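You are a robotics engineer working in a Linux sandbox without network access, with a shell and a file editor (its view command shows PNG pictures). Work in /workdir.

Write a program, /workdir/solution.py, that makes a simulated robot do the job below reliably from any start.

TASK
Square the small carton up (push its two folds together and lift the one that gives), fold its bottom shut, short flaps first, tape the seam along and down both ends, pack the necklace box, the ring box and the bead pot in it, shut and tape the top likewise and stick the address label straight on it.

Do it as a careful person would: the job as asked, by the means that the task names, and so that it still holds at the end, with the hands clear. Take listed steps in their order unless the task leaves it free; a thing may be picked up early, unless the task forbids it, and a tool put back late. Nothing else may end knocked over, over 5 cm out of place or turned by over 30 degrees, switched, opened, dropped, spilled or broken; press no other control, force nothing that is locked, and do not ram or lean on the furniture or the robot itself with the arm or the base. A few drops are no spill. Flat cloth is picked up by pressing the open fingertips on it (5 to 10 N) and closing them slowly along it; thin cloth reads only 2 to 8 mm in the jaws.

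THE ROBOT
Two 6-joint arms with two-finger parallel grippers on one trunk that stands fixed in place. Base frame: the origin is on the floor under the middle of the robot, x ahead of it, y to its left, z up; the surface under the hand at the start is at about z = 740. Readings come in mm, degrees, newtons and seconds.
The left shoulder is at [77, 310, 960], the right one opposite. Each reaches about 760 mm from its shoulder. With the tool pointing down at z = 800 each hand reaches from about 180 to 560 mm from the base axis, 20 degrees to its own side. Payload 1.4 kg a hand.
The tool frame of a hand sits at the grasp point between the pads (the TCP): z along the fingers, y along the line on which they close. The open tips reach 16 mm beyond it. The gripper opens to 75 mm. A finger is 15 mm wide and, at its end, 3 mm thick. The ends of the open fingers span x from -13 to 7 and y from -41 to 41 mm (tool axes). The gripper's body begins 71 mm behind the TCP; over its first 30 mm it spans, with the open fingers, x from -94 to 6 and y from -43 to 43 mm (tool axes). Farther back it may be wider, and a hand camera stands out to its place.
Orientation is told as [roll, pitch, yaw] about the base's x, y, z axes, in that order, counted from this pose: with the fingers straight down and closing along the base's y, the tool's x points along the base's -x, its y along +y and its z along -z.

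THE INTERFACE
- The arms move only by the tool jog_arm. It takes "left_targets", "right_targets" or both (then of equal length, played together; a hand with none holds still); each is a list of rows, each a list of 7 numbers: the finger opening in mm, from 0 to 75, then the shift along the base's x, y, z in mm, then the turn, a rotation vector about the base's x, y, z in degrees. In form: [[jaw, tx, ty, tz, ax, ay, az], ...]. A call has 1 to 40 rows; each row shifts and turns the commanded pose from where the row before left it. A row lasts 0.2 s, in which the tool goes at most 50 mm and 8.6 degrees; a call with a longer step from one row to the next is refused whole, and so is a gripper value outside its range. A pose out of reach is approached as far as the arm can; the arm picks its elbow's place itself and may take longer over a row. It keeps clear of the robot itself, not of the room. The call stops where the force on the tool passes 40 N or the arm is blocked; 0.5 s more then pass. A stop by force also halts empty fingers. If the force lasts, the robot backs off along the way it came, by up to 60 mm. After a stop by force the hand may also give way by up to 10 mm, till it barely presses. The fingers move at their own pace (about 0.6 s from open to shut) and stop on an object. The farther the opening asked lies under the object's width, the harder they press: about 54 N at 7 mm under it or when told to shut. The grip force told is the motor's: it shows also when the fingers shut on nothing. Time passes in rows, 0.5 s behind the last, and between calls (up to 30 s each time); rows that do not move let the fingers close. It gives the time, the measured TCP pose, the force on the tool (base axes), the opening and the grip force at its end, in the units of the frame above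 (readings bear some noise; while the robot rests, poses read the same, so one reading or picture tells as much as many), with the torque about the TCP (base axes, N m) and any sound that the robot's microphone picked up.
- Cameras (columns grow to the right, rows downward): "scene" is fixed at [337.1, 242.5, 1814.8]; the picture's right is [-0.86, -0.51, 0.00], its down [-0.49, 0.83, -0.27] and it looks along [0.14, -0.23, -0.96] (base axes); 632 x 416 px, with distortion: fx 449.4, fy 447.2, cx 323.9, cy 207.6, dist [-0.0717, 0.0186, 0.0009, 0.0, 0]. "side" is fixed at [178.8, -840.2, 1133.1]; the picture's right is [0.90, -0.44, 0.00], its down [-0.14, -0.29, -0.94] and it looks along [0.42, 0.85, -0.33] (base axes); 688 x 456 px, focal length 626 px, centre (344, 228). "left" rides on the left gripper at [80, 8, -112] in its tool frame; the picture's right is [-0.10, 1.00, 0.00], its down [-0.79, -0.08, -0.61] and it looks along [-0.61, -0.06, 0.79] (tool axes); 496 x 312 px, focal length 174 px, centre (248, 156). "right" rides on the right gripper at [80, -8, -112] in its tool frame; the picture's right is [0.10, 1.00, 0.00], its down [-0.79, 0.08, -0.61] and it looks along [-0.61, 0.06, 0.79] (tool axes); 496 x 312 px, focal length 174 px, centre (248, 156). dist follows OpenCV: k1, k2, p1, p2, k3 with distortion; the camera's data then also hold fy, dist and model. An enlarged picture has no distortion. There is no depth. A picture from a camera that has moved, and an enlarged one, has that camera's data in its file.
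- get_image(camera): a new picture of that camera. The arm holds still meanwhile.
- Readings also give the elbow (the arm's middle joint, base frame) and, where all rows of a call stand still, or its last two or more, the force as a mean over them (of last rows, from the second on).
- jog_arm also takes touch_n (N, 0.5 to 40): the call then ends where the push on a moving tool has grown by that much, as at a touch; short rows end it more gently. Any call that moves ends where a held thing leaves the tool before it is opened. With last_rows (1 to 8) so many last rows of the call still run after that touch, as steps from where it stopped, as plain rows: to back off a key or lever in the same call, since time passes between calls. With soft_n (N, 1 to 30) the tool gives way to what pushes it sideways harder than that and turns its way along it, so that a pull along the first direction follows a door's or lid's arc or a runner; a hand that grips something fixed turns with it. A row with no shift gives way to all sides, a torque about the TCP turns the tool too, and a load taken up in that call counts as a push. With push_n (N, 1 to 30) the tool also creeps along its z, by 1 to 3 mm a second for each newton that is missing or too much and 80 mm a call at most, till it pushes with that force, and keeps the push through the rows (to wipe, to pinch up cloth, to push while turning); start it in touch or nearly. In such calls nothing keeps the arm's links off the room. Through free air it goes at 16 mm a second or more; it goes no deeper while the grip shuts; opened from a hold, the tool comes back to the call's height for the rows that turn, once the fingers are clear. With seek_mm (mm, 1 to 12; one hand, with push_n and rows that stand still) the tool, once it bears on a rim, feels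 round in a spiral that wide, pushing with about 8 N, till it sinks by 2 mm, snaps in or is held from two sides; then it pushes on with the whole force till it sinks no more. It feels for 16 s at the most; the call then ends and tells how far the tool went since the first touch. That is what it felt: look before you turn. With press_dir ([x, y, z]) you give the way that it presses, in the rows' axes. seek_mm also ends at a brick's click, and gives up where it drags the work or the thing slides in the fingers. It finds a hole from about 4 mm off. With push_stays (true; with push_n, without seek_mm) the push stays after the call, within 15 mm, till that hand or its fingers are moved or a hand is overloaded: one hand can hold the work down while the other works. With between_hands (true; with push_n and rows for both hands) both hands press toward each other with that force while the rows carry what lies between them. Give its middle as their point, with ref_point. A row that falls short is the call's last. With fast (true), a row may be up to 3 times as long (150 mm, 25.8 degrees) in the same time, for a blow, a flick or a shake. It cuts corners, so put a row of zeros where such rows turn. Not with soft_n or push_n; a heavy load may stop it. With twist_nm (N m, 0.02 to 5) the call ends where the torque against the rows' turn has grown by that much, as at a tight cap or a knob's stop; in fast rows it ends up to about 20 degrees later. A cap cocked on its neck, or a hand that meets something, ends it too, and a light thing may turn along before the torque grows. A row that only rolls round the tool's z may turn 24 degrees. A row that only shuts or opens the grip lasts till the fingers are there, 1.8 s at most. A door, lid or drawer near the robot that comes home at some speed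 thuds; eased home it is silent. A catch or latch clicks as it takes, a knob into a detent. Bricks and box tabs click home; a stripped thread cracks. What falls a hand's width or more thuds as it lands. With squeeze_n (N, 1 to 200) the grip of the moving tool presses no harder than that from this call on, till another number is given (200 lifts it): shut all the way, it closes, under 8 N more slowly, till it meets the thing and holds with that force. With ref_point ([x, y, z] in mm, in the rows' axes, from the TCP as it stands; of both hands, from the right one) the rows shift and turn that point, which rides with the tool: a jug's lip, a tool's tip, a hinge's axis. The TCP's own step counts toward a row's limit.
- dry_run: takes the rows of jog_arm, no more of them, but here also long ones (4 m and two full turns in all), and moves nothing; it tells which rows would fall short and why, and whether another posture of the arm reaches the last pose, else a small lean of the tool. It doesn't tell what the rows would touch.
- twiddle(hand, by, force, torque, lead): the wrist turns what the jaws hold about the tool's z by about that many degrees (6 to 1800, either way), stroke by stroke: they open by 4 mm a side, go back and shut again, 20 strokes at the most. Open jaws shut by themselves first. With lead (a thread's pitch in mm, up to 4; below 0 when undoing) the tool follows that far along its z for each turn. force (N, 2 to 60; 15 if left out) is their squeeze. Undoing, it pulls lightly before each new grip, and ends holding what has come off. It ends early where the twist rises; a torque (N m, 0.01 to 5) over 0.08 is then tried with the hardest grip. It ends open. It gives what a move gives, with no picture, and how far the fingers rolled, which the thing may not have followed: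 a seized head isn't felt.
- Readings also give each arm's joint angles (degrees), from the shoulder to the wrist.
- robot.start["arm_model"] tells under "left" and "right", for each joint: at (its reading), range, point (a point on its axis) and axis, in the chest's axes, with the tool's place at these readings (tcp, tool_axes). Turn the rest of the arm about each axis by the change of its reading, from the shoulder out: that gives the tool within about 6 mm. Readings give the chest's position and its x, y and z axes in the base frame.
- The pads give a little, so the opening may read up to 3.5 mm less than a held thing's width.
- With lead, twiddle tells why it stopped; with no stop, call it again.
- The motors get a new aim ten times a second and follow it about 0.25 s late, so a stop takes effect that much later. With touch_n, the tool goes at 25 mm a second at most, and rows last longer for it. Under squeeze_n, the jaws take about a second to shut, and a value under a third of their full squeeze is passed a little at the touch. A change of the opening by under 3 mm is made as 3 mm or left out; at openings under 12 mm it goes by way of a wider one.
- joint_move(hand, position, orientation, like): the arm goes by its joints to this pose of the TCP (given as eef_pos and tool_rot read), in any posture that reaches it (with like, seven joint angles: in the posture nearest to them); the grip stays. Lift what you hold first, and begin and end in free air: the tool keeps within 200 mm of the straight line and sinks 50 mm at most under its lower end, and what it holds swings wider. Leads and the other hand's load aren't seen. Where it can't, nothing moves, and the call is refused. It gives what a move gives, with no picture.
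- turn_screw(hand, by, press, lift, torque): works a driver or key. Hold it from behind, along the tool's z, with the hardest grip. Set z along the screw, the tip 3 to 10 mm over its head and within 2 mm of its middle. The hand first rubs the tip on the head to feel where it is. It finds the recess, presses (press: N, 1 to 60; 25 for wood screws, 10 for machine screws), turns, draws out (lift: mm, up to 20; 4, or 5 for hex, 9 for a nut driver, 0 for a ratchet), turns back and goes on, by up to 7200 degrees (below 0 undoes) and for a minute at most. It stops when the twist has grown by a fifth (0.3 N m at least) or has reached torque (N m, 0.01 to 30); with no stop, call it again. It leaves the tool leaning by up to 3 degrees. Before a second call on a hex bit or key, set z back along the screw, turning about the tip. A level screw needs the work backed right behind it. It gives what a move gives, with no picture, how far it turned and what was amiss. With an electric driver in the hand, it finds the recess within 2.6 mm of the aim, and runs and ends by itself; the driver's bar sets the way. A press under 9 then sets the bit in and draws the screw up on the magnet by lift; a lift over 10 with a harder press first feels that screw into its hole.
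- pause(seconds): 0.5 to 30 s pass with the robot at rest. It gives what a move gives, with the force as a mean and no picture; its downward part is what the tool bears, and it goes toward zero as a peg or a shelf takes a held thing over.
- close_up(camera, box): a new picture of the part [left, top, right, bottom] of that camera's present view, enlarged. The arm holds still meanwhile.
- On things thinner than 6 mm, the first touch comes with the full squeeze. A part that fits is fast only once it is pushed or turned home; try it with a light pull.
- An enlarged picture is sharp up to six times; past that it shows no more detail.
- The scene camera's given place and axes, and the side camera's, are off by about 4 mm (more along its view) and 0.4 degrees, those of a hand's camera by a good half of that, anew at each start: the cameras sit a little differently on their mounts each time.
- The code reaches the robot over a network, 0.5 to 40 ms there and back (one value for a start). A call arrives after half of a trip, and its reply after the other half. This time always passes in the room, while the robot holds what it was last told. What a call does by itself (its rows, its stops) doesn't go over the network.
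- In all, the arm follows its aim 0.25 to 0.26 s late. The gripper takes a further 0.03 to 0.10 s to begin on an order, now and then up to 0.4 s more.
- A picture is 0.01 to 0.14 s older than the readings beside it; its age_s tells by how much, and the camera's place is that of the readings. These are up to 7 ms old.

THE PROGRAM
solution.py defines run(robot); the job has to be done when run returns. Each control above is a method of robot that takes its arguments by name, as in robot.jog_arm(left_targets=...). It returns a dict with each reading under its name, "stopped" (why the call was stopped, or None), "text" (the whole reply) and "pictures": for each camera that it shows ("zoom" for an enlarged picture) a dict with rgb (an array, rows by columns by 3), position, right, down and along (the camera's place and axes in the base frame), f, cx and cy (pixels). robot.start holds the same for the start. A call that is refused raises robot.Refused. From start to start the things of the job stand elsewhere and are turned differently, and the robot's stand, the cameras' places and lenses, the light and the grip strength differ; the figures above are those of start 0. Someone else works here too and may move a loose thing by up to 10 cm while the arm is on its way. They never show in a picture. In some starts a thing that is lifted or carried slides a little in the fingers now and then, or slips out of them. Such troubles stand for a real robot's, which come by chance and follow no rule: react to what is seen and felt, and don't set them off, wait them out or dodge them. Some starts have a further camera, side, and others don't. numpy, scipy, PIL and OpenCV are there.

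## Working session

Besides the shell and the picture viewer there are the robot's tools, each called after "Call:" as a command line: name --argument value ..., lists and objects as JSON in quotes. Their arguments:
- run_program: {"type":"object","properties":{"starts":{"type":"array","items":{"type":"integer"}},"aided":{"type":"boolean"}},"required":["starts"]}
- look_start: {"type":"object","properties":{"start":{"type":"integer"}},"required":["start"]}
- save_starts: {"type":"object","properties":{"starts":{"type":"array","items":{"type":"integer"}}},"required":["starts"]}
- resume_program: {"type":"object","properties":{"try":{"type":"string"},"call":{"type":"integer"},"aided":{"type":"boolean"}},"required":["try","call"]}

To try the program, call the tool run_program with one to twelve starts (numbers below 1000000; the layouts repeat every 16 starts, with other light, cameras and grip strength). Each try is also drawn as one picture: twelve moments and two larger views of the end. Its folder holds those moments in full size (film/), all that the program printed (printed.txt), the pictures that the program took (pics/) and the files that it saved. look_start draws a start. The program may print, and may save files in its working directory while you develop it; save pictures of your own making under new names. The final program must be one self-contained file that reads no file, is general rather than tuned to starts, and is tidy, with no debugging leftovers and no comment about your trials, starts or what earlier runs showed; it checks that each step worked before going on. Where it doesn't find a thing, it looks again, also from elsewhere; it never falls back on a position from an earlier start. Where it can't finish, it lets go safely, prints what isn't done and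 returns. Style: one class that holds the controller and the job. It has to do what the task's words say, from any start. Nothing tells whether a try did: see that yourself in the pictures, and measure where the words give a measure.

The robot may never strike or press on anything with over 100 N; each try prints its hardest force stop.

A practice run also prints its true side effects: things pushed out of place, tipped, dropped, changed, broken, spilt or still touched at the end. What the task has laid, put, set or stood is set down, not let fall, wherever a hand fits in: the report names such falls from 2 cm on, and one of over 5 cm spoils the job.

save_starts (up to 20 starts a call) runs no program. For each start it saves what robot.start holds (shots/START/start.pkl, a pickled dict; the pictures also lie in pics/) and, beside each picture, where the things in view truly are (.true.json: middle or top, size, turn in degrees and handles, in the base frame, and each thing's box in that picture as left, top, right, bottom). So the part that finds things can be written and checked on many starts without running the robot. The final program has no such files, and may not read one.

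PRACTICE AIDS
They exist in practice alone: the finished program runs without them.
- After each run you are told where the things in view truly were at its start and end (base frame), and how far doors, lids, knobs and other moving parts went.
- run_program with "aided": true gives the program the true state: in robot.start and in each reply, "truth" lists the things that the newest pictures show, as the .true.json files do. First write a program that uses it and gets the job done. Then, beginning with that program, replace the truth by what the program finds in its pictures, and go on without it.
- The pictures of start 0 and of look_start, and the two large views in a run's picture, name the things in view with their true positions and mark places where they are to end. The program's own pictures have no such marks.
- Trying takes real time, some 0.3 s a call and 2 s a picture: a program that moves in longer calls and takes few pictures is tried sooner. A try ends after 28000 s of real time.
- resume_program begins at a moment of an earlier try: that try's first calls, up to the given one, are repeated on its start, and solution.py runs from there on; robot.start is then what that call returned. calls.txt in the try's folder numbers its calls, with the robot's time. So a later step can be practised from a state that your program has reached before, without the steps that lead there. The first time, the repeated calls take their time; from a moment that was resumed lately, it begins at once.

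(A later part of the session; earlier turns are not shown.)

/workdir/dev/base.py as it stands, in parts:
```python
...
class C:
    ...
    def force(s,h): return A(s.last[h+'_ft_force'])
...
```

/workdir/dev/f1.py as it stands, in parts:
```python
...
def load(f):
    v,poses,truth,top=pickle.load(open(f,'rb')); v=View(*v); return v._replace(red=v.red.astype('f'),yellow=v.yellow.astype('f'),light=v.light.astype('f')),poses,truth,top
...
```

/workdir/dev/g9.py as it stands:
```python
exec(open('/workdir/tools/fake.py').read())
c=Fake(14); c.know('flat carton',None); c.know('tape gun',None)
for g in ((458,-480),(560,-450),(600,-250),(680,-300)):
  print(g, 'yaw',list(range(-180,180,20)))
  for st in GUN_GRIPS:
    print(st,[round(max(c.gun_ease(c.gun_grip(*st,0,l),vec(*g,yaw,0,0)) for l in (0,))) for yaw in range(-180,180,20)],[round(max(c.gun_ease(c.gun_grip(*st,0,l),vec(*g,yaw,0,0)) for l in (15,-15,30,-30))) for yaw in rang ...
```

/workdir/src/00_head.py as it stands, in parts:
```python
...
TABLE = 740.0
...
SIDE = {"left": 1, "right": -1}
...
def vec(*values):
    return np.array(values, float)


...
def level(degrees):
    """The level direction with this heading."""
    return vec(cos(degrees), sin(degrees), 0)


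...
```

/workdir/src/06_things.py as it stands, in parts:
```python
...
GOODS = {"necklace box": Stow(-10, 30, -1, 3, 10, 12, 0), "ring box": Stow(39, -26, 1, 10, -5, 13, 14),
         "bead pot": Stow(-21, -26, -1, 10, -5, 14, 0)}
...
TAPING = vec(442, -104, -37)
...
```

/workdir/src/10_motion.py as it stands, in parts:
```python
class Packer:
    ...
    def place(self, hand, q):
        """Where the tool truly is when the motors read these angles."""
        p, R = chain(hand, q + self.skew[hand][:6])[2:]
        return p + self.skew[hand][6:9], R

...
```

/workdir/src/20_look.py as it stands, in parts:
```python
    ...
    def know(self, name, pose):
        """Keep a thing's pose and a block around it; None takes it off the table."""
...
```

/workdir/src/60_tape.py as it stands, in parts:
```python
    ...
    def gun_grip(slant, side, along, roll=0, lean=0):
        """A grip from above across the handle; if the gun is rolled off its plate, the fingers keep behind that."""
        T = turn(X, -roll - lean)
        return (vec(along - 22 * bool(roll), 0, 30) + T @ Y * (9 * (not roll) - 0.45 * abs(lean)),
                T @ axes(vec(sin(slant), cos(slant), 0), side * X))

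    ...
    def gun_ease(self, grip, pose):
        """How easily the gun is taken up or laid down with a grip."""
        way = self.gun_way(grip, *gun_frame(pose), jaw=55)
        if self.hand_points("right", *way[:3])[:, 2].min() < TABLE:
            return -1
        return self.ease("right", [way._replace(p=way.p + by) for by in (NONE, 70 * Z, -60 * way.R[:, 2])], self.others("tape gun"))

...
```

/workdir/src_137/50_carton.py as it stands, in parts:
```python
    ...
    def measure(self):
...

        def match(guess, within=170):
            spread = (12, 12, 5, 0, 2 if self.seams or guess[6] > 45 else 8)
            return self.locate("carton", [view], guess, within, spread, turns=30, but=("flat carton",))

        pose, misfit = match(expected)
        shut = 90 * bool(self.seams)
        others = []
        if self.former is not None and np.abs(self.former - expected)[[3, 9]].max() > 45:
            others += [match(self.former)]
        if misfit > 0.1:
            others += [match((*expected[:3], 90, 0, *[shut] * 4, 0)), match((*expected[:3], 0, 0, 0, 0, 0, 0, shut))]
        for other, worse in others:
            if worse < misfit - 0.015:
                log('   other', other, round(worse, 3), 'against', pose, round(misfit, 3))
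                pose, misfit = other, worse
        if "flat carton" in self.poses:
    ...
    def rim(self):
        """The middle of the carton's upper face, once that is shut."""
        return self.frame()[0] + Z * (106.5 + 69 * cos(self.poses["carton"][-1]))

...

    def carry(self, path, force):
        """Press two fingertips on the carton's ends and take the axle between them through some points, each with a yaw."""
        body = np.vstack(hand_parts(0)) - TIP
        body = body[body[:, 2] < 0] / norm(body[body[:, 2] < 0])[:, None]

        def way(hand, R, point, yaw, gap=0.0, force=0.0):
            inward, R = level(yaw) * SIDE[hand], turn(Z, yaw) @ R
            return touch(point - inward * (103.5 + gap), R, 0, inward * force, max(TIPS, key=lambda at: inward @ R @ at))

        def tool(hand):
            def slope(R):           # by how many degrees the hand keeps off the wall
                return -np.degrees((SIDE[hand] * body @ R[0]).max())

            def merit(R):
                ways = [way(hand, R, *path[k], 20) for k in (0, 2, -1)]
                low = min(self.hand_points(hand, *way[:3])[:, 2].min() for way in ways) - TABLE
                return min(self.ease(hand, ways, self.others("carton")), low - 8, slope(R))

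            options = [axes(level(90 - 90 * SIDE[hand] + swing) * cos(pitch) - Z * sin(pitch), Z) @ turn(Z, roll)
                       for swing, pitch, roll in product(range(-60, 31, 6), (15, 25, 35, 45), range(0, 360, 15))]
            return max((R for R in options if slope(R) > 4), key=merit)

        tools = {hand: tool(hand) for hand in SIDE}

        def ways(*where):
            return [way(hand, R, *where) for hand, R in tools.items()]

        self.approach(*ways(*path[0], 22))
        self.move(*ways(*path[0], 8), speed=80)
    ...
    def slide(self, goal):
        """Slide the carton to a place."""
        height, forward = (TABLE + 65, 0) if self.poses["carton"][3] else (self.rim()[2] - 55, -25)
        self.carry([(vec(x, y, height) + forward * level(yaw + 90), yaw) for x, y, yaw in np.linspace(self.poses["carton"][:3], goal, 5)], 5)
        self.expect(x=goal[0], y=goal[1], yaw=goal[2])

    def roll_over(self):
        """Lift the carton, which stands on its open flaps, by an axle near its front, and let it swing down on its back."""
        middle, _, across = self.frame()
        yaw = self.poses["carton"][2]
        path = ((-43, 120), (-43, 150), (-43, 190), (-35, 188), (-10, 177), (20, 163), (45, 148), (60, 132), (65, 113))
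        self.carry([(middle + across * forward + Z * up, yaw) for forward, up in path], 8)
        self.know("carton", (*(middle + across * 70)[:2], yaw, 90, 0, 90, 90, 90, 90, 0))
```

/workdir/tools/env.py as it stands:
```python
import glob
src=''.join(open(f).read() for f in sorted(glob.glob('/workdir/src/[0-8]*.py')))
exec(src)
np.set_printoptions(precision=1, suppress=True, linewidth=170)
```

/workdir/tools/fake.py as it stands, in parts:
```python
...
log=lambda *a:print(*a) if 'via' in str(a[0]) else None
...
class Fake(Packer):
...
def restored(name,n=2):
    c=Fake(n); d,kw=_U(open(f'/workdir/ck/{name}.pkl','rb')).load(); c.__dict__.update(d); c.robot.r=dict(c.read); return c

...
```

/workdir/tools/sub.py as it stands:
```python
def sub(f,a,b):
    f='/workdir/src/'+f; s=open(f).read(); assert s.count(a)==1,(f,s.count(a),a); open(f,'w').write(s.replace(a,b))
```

View /workdir/view/a.png

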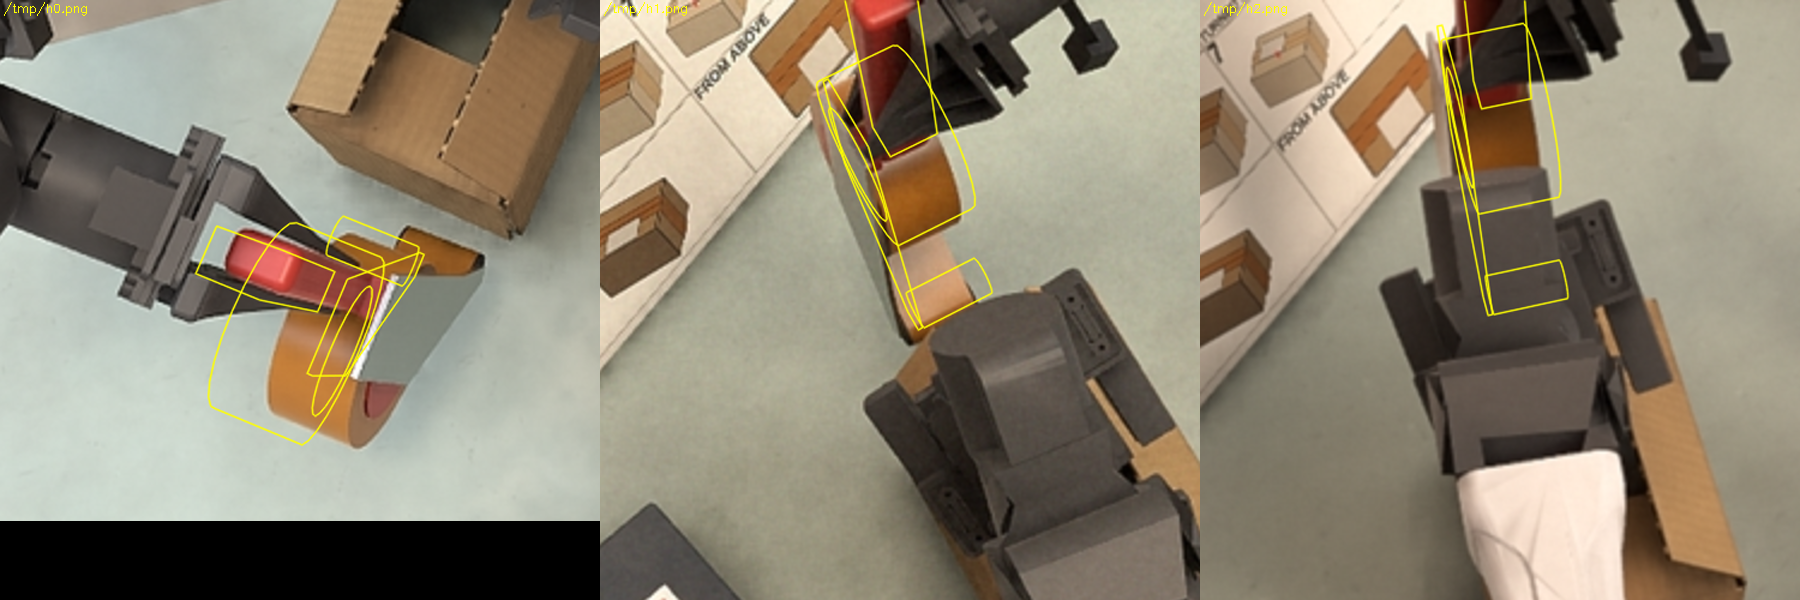

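```bash
cd /workdir; cat > dev/h2.py <<'E'
exec(open('/workdir/tools/fake.py').read())
c=restored('142_83_328',3); g=c.poses['tape gun']; print(g, c.gun_home, c.poses['carton'])
for side in (1,-1):
  for along in (-195,-230,-270):
    print('side',side,'along',along)
    for slant in range(-50,51,20):
        print('  ',slant,[round(c.gun_ease(c.gun_grip(slant,side,along,0,l),g)) for l in range(-60,61,15)])
E
python3 dev/h2.py; python3 dev/g9.py | cut -c1-220
```

```text
[ 742.1 -256.2   79.2    0.     0. ] [ 498.3 -513.4    5.6    0.     0. ] [399.4 -82.4 -39.9   0.   -0.1  90.   90.   90.   90.    0. ]
side 1 along -195
   -50 [-57, -48, -39, -28, -18, -8, -10, -12, -11]
   -30 [-54, -44, -33, -21, -8, -6, -6, -6, 12]
   -10 [-53, -41, -29, -16, -6, -6, -6, -2, 19]
   10 [-51, -39, -27, -13, -6, -6, -6, -1, 17]
   30 [-1, -1, -25, -11, -6, -6, -6, -1, -1]
   50 [-1, -1, -1, -1, -1, -1, -1, -1, -1]
side 1 along -230
   -50 [-56, -47, -37, -27, -16, -6, -6, -6, -6]
   -30 [-54, -43, -32, -20, -6, -6, -6, -6, 15]
   -10 [-52, -41, -29, -16, -6, -6, -6, 4, 20]
   10 [-52, -40, -27, -14, -6, -6, -6, 1, 18]
   30 [-1, -1, -26, -13, -6, -6, -6, -1, -1]
   50 [-1, -1, -1, -1, -1, -1, -1, -1, -1]
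side 1 along -270
   -50 [-56, -46, -35, -24, -13, -6, -6, -6, 1]
   -30 [-53, -42, -31, -18, -6, -6, -6, -6, 18]
   -10 [-52, -41, -29, -16, -6, -6, -6, 6, 21]
   10 [-52, -40, -28, -14, -6, -6, -6, 0, 18]
   30 [-1, -1, -28, -14, -6, -6, -6, -1, -1]
   50 [-1, -1, -1, -1, -1, -1, -1, -1, -1]
side -1 along -195
   -50 [-1, -1, -1, -1, -1, -1, -1, -1, -1]
   -30 [-1, -1, -32, -20, -7, -6, -6, -1, -1]
   -10 [-52, -40, -28, -16, -6, -6, -6, -6, 5]
   10 [-51, -39, -26, -13, -6, -6, -6, -6, 17]
   30 [-50, -38, -25, -11, -6, -6, -6, 4, 19]
   50 [-50, -38, -25, -12, -6, -6, -6, -6, 14]
side -1 along -230
   -50 [-1, -1, -1, -1, -1, -1, -1, -1, -1]
   -30 [-1, -1, -31, -19, -6, -6, -6, -1, -1]
   -10 [-52, -40, -28, -16, -6, -6, -6, -6, 10]
   10 [-51, -39, -27, -14, -6, -6, -6, 2, 19]
   30 [-51, -39, -26, -13, -6, -6, -6, 5, 20]
   50 [-52, -40, -27, -15, -6, -6, -6, -6, 13]
side -1 along -270
   -50 [-1, -1, -1, -1, -1, -1, -1, -1, -1]
   -30 [-1, -1, -30, -18, -6, -6, -6, -1, -1]
   -10 [-52, -40, -28, -15, -6, -6, -6, -6, 14]
   10 [-52, -40, -27, -14, -6, -6, -6, 5, 21]
   30 [-52, -40, -28, -15, -6, -6, -6, 5, 20]
   50 [-53, -42, -30, -18, -6, -6, -6, -6, 12]
(458, -480) yaw [-180, -160, -140, -120, -100, -80, -60, -40, -20, 0, 20, 40, 60, 80, 100, 120, 140, 160]
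(25, -1, -208) [-47, -31, -15, 4, 26, 41, 45, 36, 26, 26, 32, 31, 17, -2, -19, -34, -49, -61] [-33, -28, -22, 0, 26, 45, 40, 44, 35, 26, 29, 39, 16, -6, -26, -27, -33, -38]
(17, 1, -192) [-13, -12, 1, 22, 33, 10, -16, -44, -52, -25, -1, 21, 20, -4, -10, -12, -13, -14] [-11, 10, 29, 41, 33, 12, -7, -35, -44, -16, 6, 21, 39, 31, 17, -6, -12, -15]
(38, -1, -202) [-50, -37, -24, -5, 18, 43, 41, 31, 19, 19, 25, 32, 9, -19, -26, -39, -51, -61] [-37, -36, -32, -11, 16, 41, 44, 43, 26, 19, 28, 33, 7, -17, -33, -36, -39, -39]
(10, -1, -222) [-44, -26, -8, 12, 33, 37, 40, 41, 36, 36, 33, 28, 23, 5, -13, -30, -46, -61] [-27, -19, -13, 9, 34, 45, 45, 37, 40, 36, 36, 39, 23, 2, -18, -23, -30, -44]
(0, 1, -196) [1, 12, 20, 28, 27, 4, -20, -45, -53, -28, -5, 16, 23, 15, 5, -6, -6, -6] [14, 28, 38, 46, 26, 7, -7, -29, -36, -14, -1, 14, 35, 38, 30, 19, 5, -6]
(-20, 1, -210) [24, 26, 29, 31, 17, -6, -28, -49, -55, -35, -14, 6, 23, 21, 20, 20, 20, 22] [31, 39, 45, 40, 15, 0, -18, -26, -31, -24, -7, 3, 26, 43, 38, 33, 27, 21]
(560, -450) yaw [-180, -160, -140, -120, -100, -80, -60, -40, -20, 0, 20, 40, 60, 80, 100, 120, 140, 160]
(25, -1, -208) [-51, -36, -19, -11, 11, 23, 31, 35, 35, 33, 27, 17, -6, -7, -14, -28, -43, -58] [-31, -27, -25, -5, 19, 44, 45, 42, 35, 39, 41, 39, 28, 5, -16, -26, -33, -36]
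(17, 1, -192) [-13, -11, -9, -6, 10, 16, -9, -34, -61, -37, -13, 10, -6, -6, -7, -10, -12, -13] [-12, -6, -6, 23, 36, 16, -2, -28, -58, -31, -9, 10, 30, 19, -6, -6, -7, -13]
(38, -1, -202) [-53, -41, -26, -18, 6, 26, 36, 42, 43, 40, 33, 22, -6, -13, -22, -33, -46, -59] [-40, -35, -33, -15, 11, 40, 43, 45, 43, 45, 45, 42, 21, -6, -26, -34, -36, -39]
(10, -1, -222) [-50, -32, -14, -6, 12, 20, 24, 26, 26, 23, 18, 10, -6, -6, -6, -23, -40, -57] [-34, -24, -17, 3, 26, 41, 40, 34, 25, 31, 35, 36, 33, 12, -8, -17, -25, -42]
(0, 1, -196) [-6, -6, -6, -6, 12, 11, -12, -36, -61, -39, -16, 6, -6, -6, -6, -6, -6, -6] [-6, -6, 18, 31, 32, 9, -8, -23, -48, -26, -11, 4, 25, 26, 15, -6, -6, -6]
(-20, 1, -210) [-6, -6, 2, 8, 12, 2, -20, -41, -61, -43, -23, -10, -6, -6, -6, -6, -6, -6] [1, 20, 30, 36, 24, -2, -25, -31, -39, -31, -24, -7, 17, 30, 26, 19, 7, -6]
(600, -250) yaw [-180, -160, -140, -120, -100, -80, -60, -40, -20, 0, 20, 40, 60, 80, 100, 120, 140, 160]
(25, -1, -208) [-56, -53, -37, -21, -11, -6, 18, 26, 31, 32, 29, 23, 12, -6, -6, -13, -26, -41] [-35, -32, -28, -25, -6, 18, 41, 42, 39, 32, 36, 38, 36, 31, 7, -14, -25, -32]
(17, 1, -192) [-12, -12, -11, -9, -6, -6, 17, -7, -32, -58, -40, -16, 7, -6, -6, -6, -9, -11] [-12, -12, -6, -6, 16, 32, 17, -5, -26, -55, -35, -11, 7, 28, 16, -6, -6, -6]
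(38, -1, -202) [-57, -54, -42, -27, -18, -7, 21, 32, 38, 40, 37, 31, 18, -6, -11, -21, -32, -45] [-39, -40, -35, -33, -16, 10, 38, 44, 45, 40, 43, 43, 39, 25, -3, -23, -33, -35]
(10, -1, -222) [-55, -51, -34, -15, -6, 1, 13, 19, 22, 22, 19, 13, 0, -6, -6, -6, -21, -38] [-40, -36, -24, -17, 2, 24, 38, 37, 31, 22, 26, 31, 32, 30, 14, -6, -16, -23]
(0, 1, -196) [-6, -6, -6, -6, -6, 0, 13, -10, -34, -58, -41, -18, 3, -6, -6, -6, -6, -6] [-6, -6, -6, 11, 26, 34, 11, -6, -21, -45, -28, -14, 1, 23, 23, 10, -6, -6]
(-20, 1, -210) [-6, -6, -6, -6, -6, 2, 2, -18, -39, -59, -45, -25, -11, -6, -6, -6, -6, -6] [-6, -6, 13, 25, 32, 26, 1, -24, -29, -38, -30, -24, -9, 14, 27, 22, 14, -6]
(680, -300) yaw [-180, -160, -140, -120, -100, -80, -60, -40, -20, 0, 20, 40, 60, 80, 100, 120, 140, 160]
(25, -1, -208) [-60, -48, -32, -15, -7, -6, -6, 7, 14, 14, 7, -6, -6, -6, -6, -13, -29, -45] [-40, -31, -25, -21, 0, 22, 29, 29, 24, 14, 22, 24, 20, 10, -6, -18, -25, -31]
(17, 1, -192) [-12, -11, -10, -7, -6, -6, -6, -15, -40, -59, -35, -12, -6, -6, -6, -6, -9, -11] [-13, -9, -6, -6, -6, 20, 10, -11, -36, -59, -31, -10, 11, 4, -6, -6, -6, -7]
(38, -1, -202) [-61, -51, -37, -23, -13, -6, -6, 19, 26, 26, 21, 8, -6, -6, -12, -21, -35, -48] [-38, -39, -34, -30, -7, 20, 32, 35, 33, 27, 31, 30, 23, 7, -6, -27, -33, -36]
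(10, -1, -222) [-60, -46, -28, -9, -6, -6, -6, -6, -6, -6, -6, -6, -6, -6, -6, -7, -25, -43] [-46, -32, -22, -13, 8, 22, 25, 21, 10, -6, 7, 15, 15, 9, -6, -10, -19, -28]
(0, 1, -196) [-6, -6, -6, -6, -6, -6, -6, -17, -41, -60, -36, -14, -6, -6, -6, -6, -6, -6] [-6, -6, -6, -6, 10, 22, 4, -13, -29, -49, -25, -10, 6, 9, -6, -6, -6, -6]
(-20, 1, -210) [-6, -6, -6, -6, -6, -6, -9, -23, -44, -60, -40, -20, -8, -6, -6, -6, -6, -6] [-6, -6, -6, 6, 18, 19, -6, -23, -29, -40, -30, -22, -5, 7, -2, -6, -6, -6]
```

```bash
cd /workdir; grep -c "stopped in.*left the tool; the commanded pose is now the measured one$" runs/1[0-9][0-9]_start*/log.txt runs/0[89]*/log.txt 2>/dev/null | grep -v ':0' | tr '\n' ' '; echo; for f in $(grep -l "left the tool" runs/1[0-9][0-9]_start*/log.txt); do echo $f $(awk '/^STEP/{s=$0} /!#.*left the tool/{print "[" s " " $1 "]"}' $f) $(tail -2 $f | head -1 | cut -c1-60); done; sed -n '214,222p' runs/143_start86/calls.txt | tr '\n' ';'; python3 - <<'E'
import pickle
print([k for k in pickle.load(open('/workdir/shots/0/start.pkl','rb'))])
E
```

```text
runs/103_start33/log.txt:2 runs/103_start43/log.txt:1 runs/112_start61/log.txt:1 runs/131_start61/log.txt:1 runs/132_start68/log.txt:1 runs/137_start82/log.txt:1 runs/137_start83/log.txt:1 runs/137_start86/log.txt:1 runs/137_start89/log.txt:1 runs/142_start83/log.txt:1 
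runs/103_start33/log.txt [STEP #40 99s square the carton up !#49] [STEP #188 471s tape the bottom !#206] STEP #302 751s tape the bottom
runs/103_start43/log.txt [STEP #314 780s pack the ring box !#341] STEP #640 1496s None
runs/112_start61/log.txt [STEP #224 506s tape the bottom !#234] STEP #405 871s find the tape gun
runs/131_start61/log.txt [ !#260] run:2000 main:2023 tape_seam:1612 ap:2021 approach:675 trave
runs/132_start68/log.txt [STEP #375 843s pack the bead pot !#404] STEP #626 1400s None
runs/137_start82/log.txt [STEP #167 360s tape the bottom !#177] STEP #350 680s find the tape gun
runs/137_start83/log.txt [STEP #229 503s tape the bottom !#238] STEP #267 561s lay the tape gun ready
runs/137_start86/log.txt [STEP #202 455s tape the bottom !#211] STEP #355 718s lay the tape gun ready
runs/137_start89/log.txt [STEP #43 79s lay the tape gun ready !#52] TROUBLE #52 no free path for the right arm ['park:685', 'tra
runs/142_start83/log.txt [STEP #299 651s tape the bottom !#315] STEP #352 736s lay the tape gun ready
214 483.5 s jog_arm;215 484.7 s jog_arm;216 485.4 s jog_arm;217 485.5 s close_up;218 491.2 s jog_arm;219 492.6 s jog_arm;220 493.7 s jog_arm;221 494.8 s jog_arm;222 496.9 s jog_arm;['stopped', 'text', 'time_s', 'left_eef_pos', 'left_tool_rot', 'left_ft_force', 'left_moment', 'left_width', 'left_grip_force', 'left_joint angles', 'left_elbow', 'right_eef_pos', 'right_tool_rot', 'right_ft_force', 'right_moment', 'right_width', 'right_grip_force', 'right_joint angles', 'right_elbow', 'chest position', 'chest axes', 'pictures', 'arm_model']
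```

```bash
cd /workdir; cat src/55_pack.py src/70_label.py src/40_square.py
```

```text
    def pack(self, name):
        """Set one of the goods on the carton's floor with the right hand; the left one brings it within reach."""
        stow = GOODS[name]

        def grip(pose):
            return self.grips("right", name, pose, stow.depth, (stow.tilt,), (stow.offset,))[0]

        def plan(pose):
            room, way = grip(pose)
            if room < 1:
                raise Trouble(f"the {name} is out of reach")
            return way, way.p + way.R @ TIP - vec(*pose[:2], TABLE)

        def spots(pose):
            return [goal for goal in self.shared_spots(name, pose)[:90] if grip(goal)[0] > 8]

        if grip(self.poses[name])[0] < 4:
            if len(spots(self.poses[name])) < 8:
                self.clear_away(HANDOVER, but=name)
            self.shift(name, spots)
        self.park("left")
        height = self.pick("right", name, plan)[2]
        self.go("right", self.shifted("right", Z * 12), speed=60)
        middle, seam, across = self.frame()
        along = stow.along - stow.side * stow.offset

        def way(up, aside, lean, jaw=0.0):
            point = middle + seam * along + across * aside + Z * (8 + height + up)
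            return touch(point, grasp_axes(stow.side * seam, stow.tilt, stow.side * lean), jaw)

        path = ((192, 8, 16), (140, 8, 10), (90, 0.3 * stow.across, 2), (38, 0.4 * stow.across, 0),
                *((up, stow.across, stow.lean) for up in (33, 8)))
        self.travel("right", way(*path[0]), upright=True)
        self.confirm()
        self.go("right", way(*path[1]), speed=70)
        for _ in range(3):
            self.go("right", [way(*step) for step in path[2:]], speed=70, rest=1)
            self.go("right", way(0, *path[-1][1:])._replace(force=-Z), speed=30, rest=1)
            miss = self.tip("right") - self.way["right"].p - self.way["right"].R @ TIP; log('down', along, miss @ np.column_stack([seam, across, Z]))
            if miss[2] < 9:
                break
            self.go("right", [way(*step) for step in path[:1:-1]], speed=70)
            along -= 6 * np.sign(miss @ seam)           # the hand sits on a flap's edge, and its fingers swing to that side
        else:
            raise Trouble(f"the {name} doesn't get down to the carton's floor")
        jaw = self.width("right") + 10
        self.let_go("right", jaw)
        self.go("right", [way(*step, jaw) for step in path[::-1]], speed=90)
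        if not self.packed_in(name):
            raise Trouble(f"the {name} isn't seen in the carton")

    def packed_in(self, name):
        """Look into the carton for one of the goods, and note it if it is there."""
        x, y, yaw = self.poses["carton"][:3]
        kind, stow = KINDS[name], GOODS[name]
        view = self.look_at("right", vec(x, y, TABLE + 40), 300, heights=(82, 88))
        floor, mouth = placed([grid((-100, 100), (-70, 70), (z,)) for z in (8, 175)], x, y, yaw)

        def shape(pose, name=name):
            return [part + Z * 8 for part in KINDS[name].shape(pose)]

        others = [grown(part, 3) for other, pose in self.packed.items() for part in shape(pose, other)]
        known = view.free & (silhouette(view, [mouth]) > 0) & (silhouette(view, others) == 0)
        sight = view, kind.colour(view) * (1 - card_colour(view)), known
        place = placed([vec(stow.along, stow.across, 0)], x, y, yaw)[0][:2]
        guesses = [search(sight, shape, (*place, yaw, tilt), yaw + np.arange(-45, 46 + tilt, 15), [floor]) for tilt in (0, 90)]
        pose, _, misfit = min((fit([sight], shape, guess, (12, 12, 6)) for guess in guesses), key=lambda found: found[2])
        log('inside', name, (pose[:3] - (x, y, yaw)) @ turn(Z, yaw), pose[3], misfit)
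        if misfit < 0.5:
            self.packed[name] = pose
        return misfit < 0.5

    def recover(self, name):
        """Find a thing that has slipped out of the hand: in the open carton, or else on the table."""
        if not (name in GOODS and self.seams and self.poses["carton"][-1] and self.packed_in(name)):
            self.park("right")
            self.hunt(name)


    # ---------------------------------------------------------------- the label
    # It is pinched by its overhanging end; a pinch is how far the hand swings off its length, and the camera's side.

    @staticmethod
    def label_way(point, yaw, pinch, pitch, jaw=0.0):
        """The way that holds the label at a point, heading for yaw and sloping down along its length."""
        swing, side = pinch
        return touch(point, turn(level(yaw + 90), pitch) @ axes(level(yaw + swing), side * level(yaw + swing + 90)), jaw)

    def find_label(self):
        """Measure the label on its feeder; it heads away from its overhanging end."""
        feeder = self.poses["feeder"]
        point = vec(*feeder[:2], LABEL_HEIGHT)
        for look in (partial(self.overview, point, 330), partial(self.look_at, "left", point, 230)):
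            pose, misfit = self.locate("label", [look()], feeder, 130, but=("feeder",))
            if misfit < 0.2:
                self.know("label", pose)
                return vec(*pose[:2], LABEL_HEIGHT), nearest(pose[2], heading(feeder - pose), 180)
        raise Trouble("the label isn't seen on its feeder")

    def label_plan(self, middle, yaw):
        """The ways that pinch the label, its pinch and how much room these and the sticking on leave."""
        def ways(pinch, pitch):
            forward = level(yaw + pinch[0])
            R = turn(np.cross(Z, forward), pitch) @ self.label_way(NONE, yaw, pinch, 0).R
            point = middle - level(yaw) * 31 - level(yaw + 90) * 10 * sin(pinch[0])
            return [touch(point + offset, R, jaw) for offset, jaw in
                    ((Z * 25 - forward * 45, 36), (-forward * 34, 36), (NONE, 36), (Z * 15 - level(yaw) * 8, 0), (Z * 70 - level(yaw) * 20, 0))]

        def room(pinch, pitch):
            lying = [self.label_way(self.label_spot(-33) + Z * up, self.poses["carton"][2], pinch, 25) for up in (5, 60)]
            return min(self.ease("left", ways(pinch, pitch), self.others("feeder", "label")), self.ease("left", lying, FIXED),
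                       self.gap(self.hand_points("left", *ways(pinch, pitch)[2][:3]), ["feeder"]) + 5)

        options = product(product(range(-70, -9, 10), (1, -1)), (20, 30, 40))
        pinch, pitch = max(options, key=lambda option: min(room(*option), 8) - 0.03 * abs(option[0][0]) - 0.06 * option[1])
        return ways(pinch, pitch), pinch, room(pinch, pitch)

    def label_spot(self, along):
        """A point on the middle line of the label's place, which is on the far long flap."""
        _, seam, across = self.frame()
        return self.rim() + seam * along + across * 35

    def take_label(self):
        """Pinch the label and peel it off its feeder."""
        ways, self.pinch, room = self.label_plan(*self.find_label())
        if room < 7.5 and not self.stands_at(self.rolling):
            self.slide(self.rolling)
            self.review()
            ways, self.pinch, room = self.label_plan(*self.find_label())
        if room < 2:
            raise Trouble("the label can't be reached")
        self.travel("left", ways[0])
        self.know("label", None)
        miss = self.settle("left", ways[1])
        ways = [way._replace(p=way.p + miss) for way in ways[2:]]
        self.go("left", ways[0], speed=50, rest=1)
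        self.go("left", ways[0]._replace(jaw=0), rest=4)
        flat = self.label_way(NONE, 0, self.pinch, 0)
        self.held["left"] = (grid((-15, 30, 78), (-32, 32), (-10, 0)) - flat.p) @ flat.R
        self.go("left", ways[1:], speed=35, rest=1)

    def stick_label(self):
        """Lay the label on the carton, along its seam, and press it on with the right hand."""
        if not len(self.held["left"]):
            self.take_label()
        yaw, across = self.poses["carton"][2], self.frame()[2]
        miss, askew = NONE, 0.0

        def hanging(pose):          # the label from the fingertips on
            return [vec(*pose[:2], self.tip("left")[2]) + grid((0, 76), (-30, 30), (0,)) @ turn(Y, 32).T @ turn(Z, pose[2]).T]

        def lay(along, up, jaw=0.0):
            return self.label_way(self.label_spot(along) - miss + Z * up, yaw - askew, self.pinch, 25, jaw)

        def press(along, aside, up=0.0, force=0.0):
            return touch(self.label_spot(along) + across * aside + Z * up, grasp_axes(-across, -22), 30, -Z * force)

        def dab(*spots):
            for spot in spots:
                self.go("right", [self.shifted("right", Z * 12), press(*spot, 12), press(*spot, 3)], speed=80)
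                self.go("right", press(*spot, 0, 7), speed=40, rest=3)

        self.travel("left", lay(-20, 75))
        view = self.overview(self.label_spot(0) + Z * 50, 380)
        pose, _, misfit = fit([self.sight(view, "label", ("feeder", "carton"))], hanging, (*self.tip("left")[:2], yaw), (8, 8, 5))
        if misfit > 0.3:
            self.let_go("left", 30)
            raise Trouble("the label isn't in the hand")
        self.confirm(view)
        miss, askew = (vec(*pose[:2], 0) - self.tip("left")) * vec(1, 1, 0), pose[2] - yaw; self.trace_label('fit', miss, askew, misfit)
        miss = miss - self.settle("left", lay(-20, 55))
        self.go("left", [lay(-20, 40), lay(-27, 25), lay(-33, 6)], speed=30, rest=1)
        self.travel("right", press(24, 0, 50))
        dab((24, 0))
        self.go("left", lay(-33, 12, 12), speed=30, rest=2)
        self.held["left"] = np.zeros((0, 3))
        self.go("left", [lay(-58, 14, 12), lay(-90, 40, 12)], speed=25); self.trace_label('away')
        self.park("left")
        dab(*product((8, 24), (-15, 15)), *product((-8, -24), (15, -15)))
        self.go("right", self.shifted("right", Z * 60))
        self.park("right")
        self.measure()
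        self.labelled = self.label_stuck()
        if not self.labelled:
            raise Trouble("the label isn't seen to lie straight on the carton")

    def label_stuck(self):
        middle, yaw = self.label_spot(0), self.poses["carton"][2]
        sight = self.sight(self.overview(middle, 330), "label", ("feeder", "carton"))
        pose, _, misfit = fit([sight], lambda pose: [part + Z * (middle[2] - LABEL_HEIGHT) for part in KINDS["label"].shape(pose)],
                              (*middle[:2], yaw), (12, 12, 6)); log('label', pose - (*middle[:2], yaw), misfit); self.trace_label('end')
        return misfit < 0.2 and abs(pose[2] - yaw) < 6
    # ---------------------------------------------------------------- squaring the carton up

    @staticmethod
    def flat_points(pose):
        return placed([grid(np.linspace(-102, 242, 13), np.linspace(-122, 122, 9), (8,))], *pose)[0]

    @staticmethod
    def folds(pose, swings, slope=35.5):
        """The ways of squaring up: fingertips at the near fold, one at the far fold, and that fold between two of them.

        The tips slope so that, with one corner on the table, another one meets the fold between its two walls."""
        seam, Q = level(pose[2]), turn(Z, pose[2] + 90)
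        R = Q @ turn(Z, -swings[1]) @ turn(X, slope) @ DOWN @ turn(Z, -58)
        heel, upper = vec(7, -40.5, 16), vec(7, 37.5, 16)
        near, aside = vec(*pose[:2], TABLE) - seam * 112 - Q[:, 0] * 16, Q[:, 0] * (Q[:, 0] @ R @ (NIB - upper) - 20)

        def stop(along=0.0, down=0.0, up=0.0, lean=35, back=0.0):
            tool = Q @ turn(Z, swings[0]) @ turn(X, -lean) @ DOWN
            return touch(near + Z * (up + 3.5) - seam * back, tool, 0, seam * along - Z * down, vec(0, -3, 16))

        def edge(force=0.0, down=0.0, up=0.0, back=0.0):
            span = aside + seam * np.sqrt(341 ** 2 - up ** 2) + Z * (up + R[2] @ (NIB - heel))
            return touch(near + span + seam * back, R, 75, -unit(span) * force - Z * down, NIB)

        def notch(angle, along=0.0, down=0.0, off=NONE):
            span = aside + seam * (204 + 140 * cos(angle) + 12 * max(0, -cos(angle) / sin(angle)))
            way = touch(near + span + off + Z * (7 + 140 * sin(angle) - R[2] @ (upper - NIB)), R, 75, -unit(span) * along, NIB)
            return way._replace(force=way.force - Z * down, torque=way.torque + touch(NONE, R, 75, -Z * down, upper).torque)

        return stop, edge, notch

    def swings(self, pose, need):
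        """How far each hand has to swing round its fold to square a carton up there; None if one of them can't."""
        def ease(hand, swing):
            stop, edge, notch = self.folds(pose, (swing, swing))
            ways = {"left": [stop(), stop(up=60), *(stop(lean=48, up=up, back=0.65 * up) for up in (0, 25, 50))],
                    "right": [edge(back=24), edge(up=50, back=24), notch(65), notch(135)]}
            return self.ease(hand, ways[hand], FIXED)

        found = [next((swing for swing in options if ease(hand, swing) > need), None)
                 for hand, options in (("left", (0, 10, 20)), ("right", range(16, 49, 8)))]
        return None if None in found else found

    def work_place(self):
        """Poses through which the flat carton can slide to a place where both hands can square it up."""
        start = self.poses["flat carton"]
        goals = sorted(grid(range(430, 501, 10), range(-210, -69, 10), range(-92, -67, 4)),
                       key=lambda goal: norm((goal - (456, -140, -84)) * vec(1, 0.6, 2)))
        first = self.gap(self.flat_points(start), FIXED)
        for need, goal in [(3.5, start)] * bool((np.abs(start - (460, -140, -81)) <= (35, 70, 13)).all()) + list(product((8, 6, 4), goals)):
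            if self.gap(self.flat_points(goal), FIXED) < 2 * need or not self.swings(goal, need):
                continue
            for detour in sorted(grid((-50, 0, 50), (-50, 0, 50), (0,)), key=norm):
                path = [start + (goal - start) * s + detour * sin(180 * s) for s in np.linspace(0, 1, 13)]
                if all(self.gap(self.flat_points(pose), FIXED) > min(first - 1, 8) for pose in path):
                    return path
        raise Trouble("there is no room to square the carton up")

    def drag(self, path, pull):
        """Slide the flat carton through some poses, with the fingertips of both hands pressed on it."""
        half = path[len(path) // 2]
        towards = turn(Z, -half[2]) @ unit(vec(60, 300, 0) - vec(*half[:2], 0) - 70 * level(half[2]))
        lines, tools = {}, {}
        for hand, side in SIDE.items():
            spot = vec(70, 0, 0) + side * 100 * towards
            lines[hand] = [placed([spot + Z * np.interp(spot[0], (-100, 40), (6, 11))], *pose)[0] for pose in path]
            facing = unit(vec(60, 300 * side, 0) - lines[hand][0] * vec(1, 1, 0))
            tools[hand] = self.reaching(hand, [*lines[hand], lines[hand][0] + Z * 60, lines[hand][-1] + Z * 60], grasp_axes(facing, -8))

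        def ways(k, up=0.0, press=0.0, pull=0.0):
            return [touch(line[k] + Z * up, tools[hand], 0, unit(line[max(k, 1)] - line[max(k, 1) - 1] + Z * 1e-3) * pull - Z * press)
                    for hand, line in lines.items()]

        self.approach(*ways(0, 60))
        self.move(*ways(0, 12), speed=100)
        self.move(*ways(0, 0, 6), speed=30, rest=1)
        self.move(*zip(*[ways(k, 0, 6, pull) for k in range(len(path))]), speed=70, rest=1)
        self.move(*zip(ways(-1, 0, 4), ways(-1, 4), ways(-1, 60)), speed=100)
        self.know("flat carton", path[-1])

    def make_room(self):
        """Put the goods out of the way and slide the flat carton to the place of work."""
        for attempt in range(6):
            path = self.work_place()
            goal = path[-1]
            zone = [self.flat_points(pose) for pose in path[::2]] + placed([grid((-190, -150, -110), range(-80, 81, 20), (8,))], *goal)
            self.clear_away(np.vstack([*zone, WORK]))
            self.park("left")
            self.measure_flat()
            if norm(self.poses["flat carton"] - path[0]) > 8:
                continue
            if norm(goal - path[0]) < 4:
                return
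            strokes = int(abs(goal[2] - path[0][2]) / 45) + 1
            self.drag(path[:int(np.ceil(12 / strokes)) + 1], 2.4 + 0.4 * attempt)
            self.park("left", "right")
            self.measure_flat(); log('dragged', path[0], goal, self.poses["flat carton"])
        raise Trouble("the flat carton can't be slid into place")

    def square_up(self):
        """Push the carton's two folds together, harder and harder, and lift the one that gives."""
        self.make_room()
        pose = self.poses["flat carton"]
        stop, edge, notch = self.folds(pose, self.swings(pose, 6) or self.swings(pose, 2))

        def span():
            return norm(self.tip("left") - self.tip("right", NIB))

        self.approach(stop(up=60), edge(up=50, back=24))
        self.move(stop(up=8), edge(up=8, back=24), speed=100, rest=1)
        self.move(stop(0, 6), edge(0, 2.5, back=24), speed=25)
        self.move([stop(3, 6), stop(7, 6), stop(7, 6)], [edge(7, 2), edge(10), edge(10, up=25)], speed=35, rest=1)
        flat = span(); log('flat', flat)
        if abs(flat - 337) > 10:
            raise Trouble("the folds weren't caught")
        self.know("carton", (*pose[:2] - 2 * level(pose[2])[:2], pose[2], 90, 9, 0, 0, 0, 0, 0))
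        for force in (23, 28, 33):
            self.move(stop(0.8 * force, 6), edge(force, up=28), speed=60, rest=2)
            self.move([stop(11, 6), stop(7, 6)], [edge(15, up=52), notch(45, 8, 1)], speed=80, rest=1); log('span', force, span())
            if flat - span() > 9:
                break
        if not 9 < flat - span() < 45:
            raise Trouble("the fold didn't give")
        self.bend_over(stop, notch, level(pose[2]))

    def reopen(self):
        """Square up a carton that has sunk back part of the way."""
        x, y, yaw, _, skewed = self.poses["carton"][:5]
        seam = level(yaw)
        pose = vec(x, y, yaw) - (72 * sin(skewed) + 4) * seam
        stop, _, notch = self.folds(pose, self.swings(pose, 2) or (0, 24))
        self.approach(stop(up=60), notch(90 - skewed, off=Z * 4 + seam * 45))
        self.move([stop(up=8), stop(0, 6)], [notch(90 - skewed, off=seam * gap) for gap in (30, 15)], speed=60, rest=1)
        self.move([stop(3, 6), stop(7, 6)], [notch(90 - skewed, 3), notch(max(90 - skewed, 45), 8, 1)], speed=50, rest=1)
        self.expect(x=pose[0], y=pose[1], skewed=9)
        self.bend_over(stop, notch, seam)

    def bend_over(self, stop, notch, seam):
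        """Bend the walls so far past upright that they spring back to about square."""
        self.move([stop(4, 6, lean=lean) for lean in (38, 44, 48)], [notch(*step) for step in ((65, 5, 3), (88, 3.5, 5), (105, 2, 7))], speed=45)
        self.go("left", [stop(lean=48), stop(lean=48, up=160, back=104)])
        self.go("right", [notch(120, 0.5, 7), notch(135, 0, 7)], speed=80, rest=2)
        self.go("right", [notch(120, 0, 2), notch(105, 0, 1), notch(90), notch(78, off=Z * 4), notch(78, off=Z * 60 + seam * 25)], speed=70)
```

```bash
cd /workdir; cp -r src src_143; python3 - <<'E'
exec(open('/workdir/tools/sub.py').read())
sub('50_carton.py','''    def carry(self, path, force):
        """Press two fingertips on the carton's ends and take the axle between them through some points, each with a yaw."""
        body''','''    def axle(self, path, half):
        """How two fingertips on opposite walls take the axle between them through some points, each with a yaw.

        Gives how much room that leaves, and the hands' ways for a point, a yaw, a gap to the walls and a force."""
        body''')
sub('50_carton.py','inward * (103.5 + gap), R, 0','inward * (half + gap), R, 0')
sub('50_carton.py','''            return max((R for R in options if slope(R) > 4), key=merit)

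        tools = {hand: tool(hand) for hand in SIDE}

        def ways(*where):
            return [way(hand, R, *where) for hand, R in tools.items()]

        self.approach''','''            return max(((merit(R), R) for R in options if slope(R) > 4), key=lambda option: option[0])

        rooms, tools = zip(*map(tool, SIDE))
        return min(rooms), lambda *where: [way(hand, R, *where) for hand, R in zip(SIDE, tools)]

    def carry(self, options, force):
        """Move the carton between two fingertips; the options are paths for the axle, each with half of its length."""
        found = []
        for path, half in options:
            found.append((*self.axle(path, half), path))
            if found[-1][0] > 3:
                break
        room, ways, path = max(found, key=lambda option: option[0]); log('axle', len(found), room)
        self.approach''')
sub('50_carton.py','''        """Slide the carton to a place."""
        height, forward = (TABLE + 65, 0) if self.poses["carton"][3] else (self.rim()[2] - 55, -25)
        self.carry([(vec(x, y, height) + forward * level(yaw + 90), yaw) for x, y, yaw in np.linspace(self.poses["carton"][:3], goal, 5)], 5)
''','''        """Slide the carton to a place, by its ends or else by its long walls."""
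        height, holds = self.rim()[2] - 55, ((0, -25, 103.5), (-90, 0, 73.5), (0, -55, 103.5), (-90, -50, 73.5), (0, 20, 103.5))
        if self.poses["carton"][3]:
            height, holds = TABLE + 65, ((0, 0, 103.5), (0, -30, 103.5), (0, 30, 103.5))
        line = np.linspace(self.poses["carton"][:3], goal, 5)
        self.carry([([(vec(x, y, height) + aside * level(yaw + swing + 90), yaw + swing) for x, y, yaw in line], half)
                    for swing, aside, half in holds], 5)
''')
sub('50_carton.py','self.carry([(middle + across * forward + Z * up, yaw) for forward, up in path], 8)','self.carry([([(middle + across * forward + Z * up, yaw) for forward, up in path], 103.5)], 8)')
sub('50_carton.py','[[3, 9]].max() > 45','[[3, 7, 9]].max() > 45')
E
cat > dev/h3.py <<'E'
exec(open('/workdir/tools/fake.py').read())
import sys
c=Fake(2); c.know('flat carton',None)
for g in GOODS: c.know(g,None)
c.know('feeder',None)
holds=((0, -25, 103.5), (-90, 0, 73.5), (0, -55, 103.5), (-90, -50, 73.5), (0, 20, 103.5),(-90,50,73.5))
for d in eval(sys.argv[1]):
    c.know('carton',(*(TAPING+d),0,0,90,90,90,90,0)); line=np.linspace(c.poses['carton'][:3],TAPING,5); h=c.rim()[2]-55; t=time.time()
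    print(d,[round(c.axle([(vec(x,y,h)+a*level(yaw+s+90),yaw+s) for x,y,yaw in line],half)[0]) for s,a,half in holds],round(time.time()-t),flush=True)
E
cat tools/env.py; (python3 dev/h3.py "[(0,0,0),(27,-25,3),(-43,22,-3),(50,0,0),(0,50,0)]" & python3 dev/h3.py "[(0,0,15),(60,-60,0),(40,40,10),(-50,-30,10),(23,-71,-17)]"; wait)
```

```text
import glob
src=''.join(open(f).read() for f in sorted(glob.glob('/workdir/src/[0-8]*.py')))
exec(src)
np.set_printoptions(precision=1, suppress=True, linewidth=170)
(0, 0, 0) [7, 17, 7, 22, 8, 16] 17
(0, 0, 15) [-20, 17, -22, 22, -16, 16] 17
(27, -25, 3) [-15, 17, -15, 22, -7, 11] 16
(60, -60, 0) [-15, 10, -18, 16, -9, -6] 16
(-43, 22, -3) [7, 17, 7, 21, 8, 16] 17
(40, 40, 10) [-12, 17, -16, 22, -6, 16] 17
(50, 0, 0) [2, 14, 0, 15, -6, 3] 16
(-50, -30, 10) [-3, 17, -3, 22, 0, 16] 17
(0, 50, 0) [7, 16, 7, 22, 8, 15] 17
(23, -71, -17) [7, -6, 7, -6, 8, -6] 17
```

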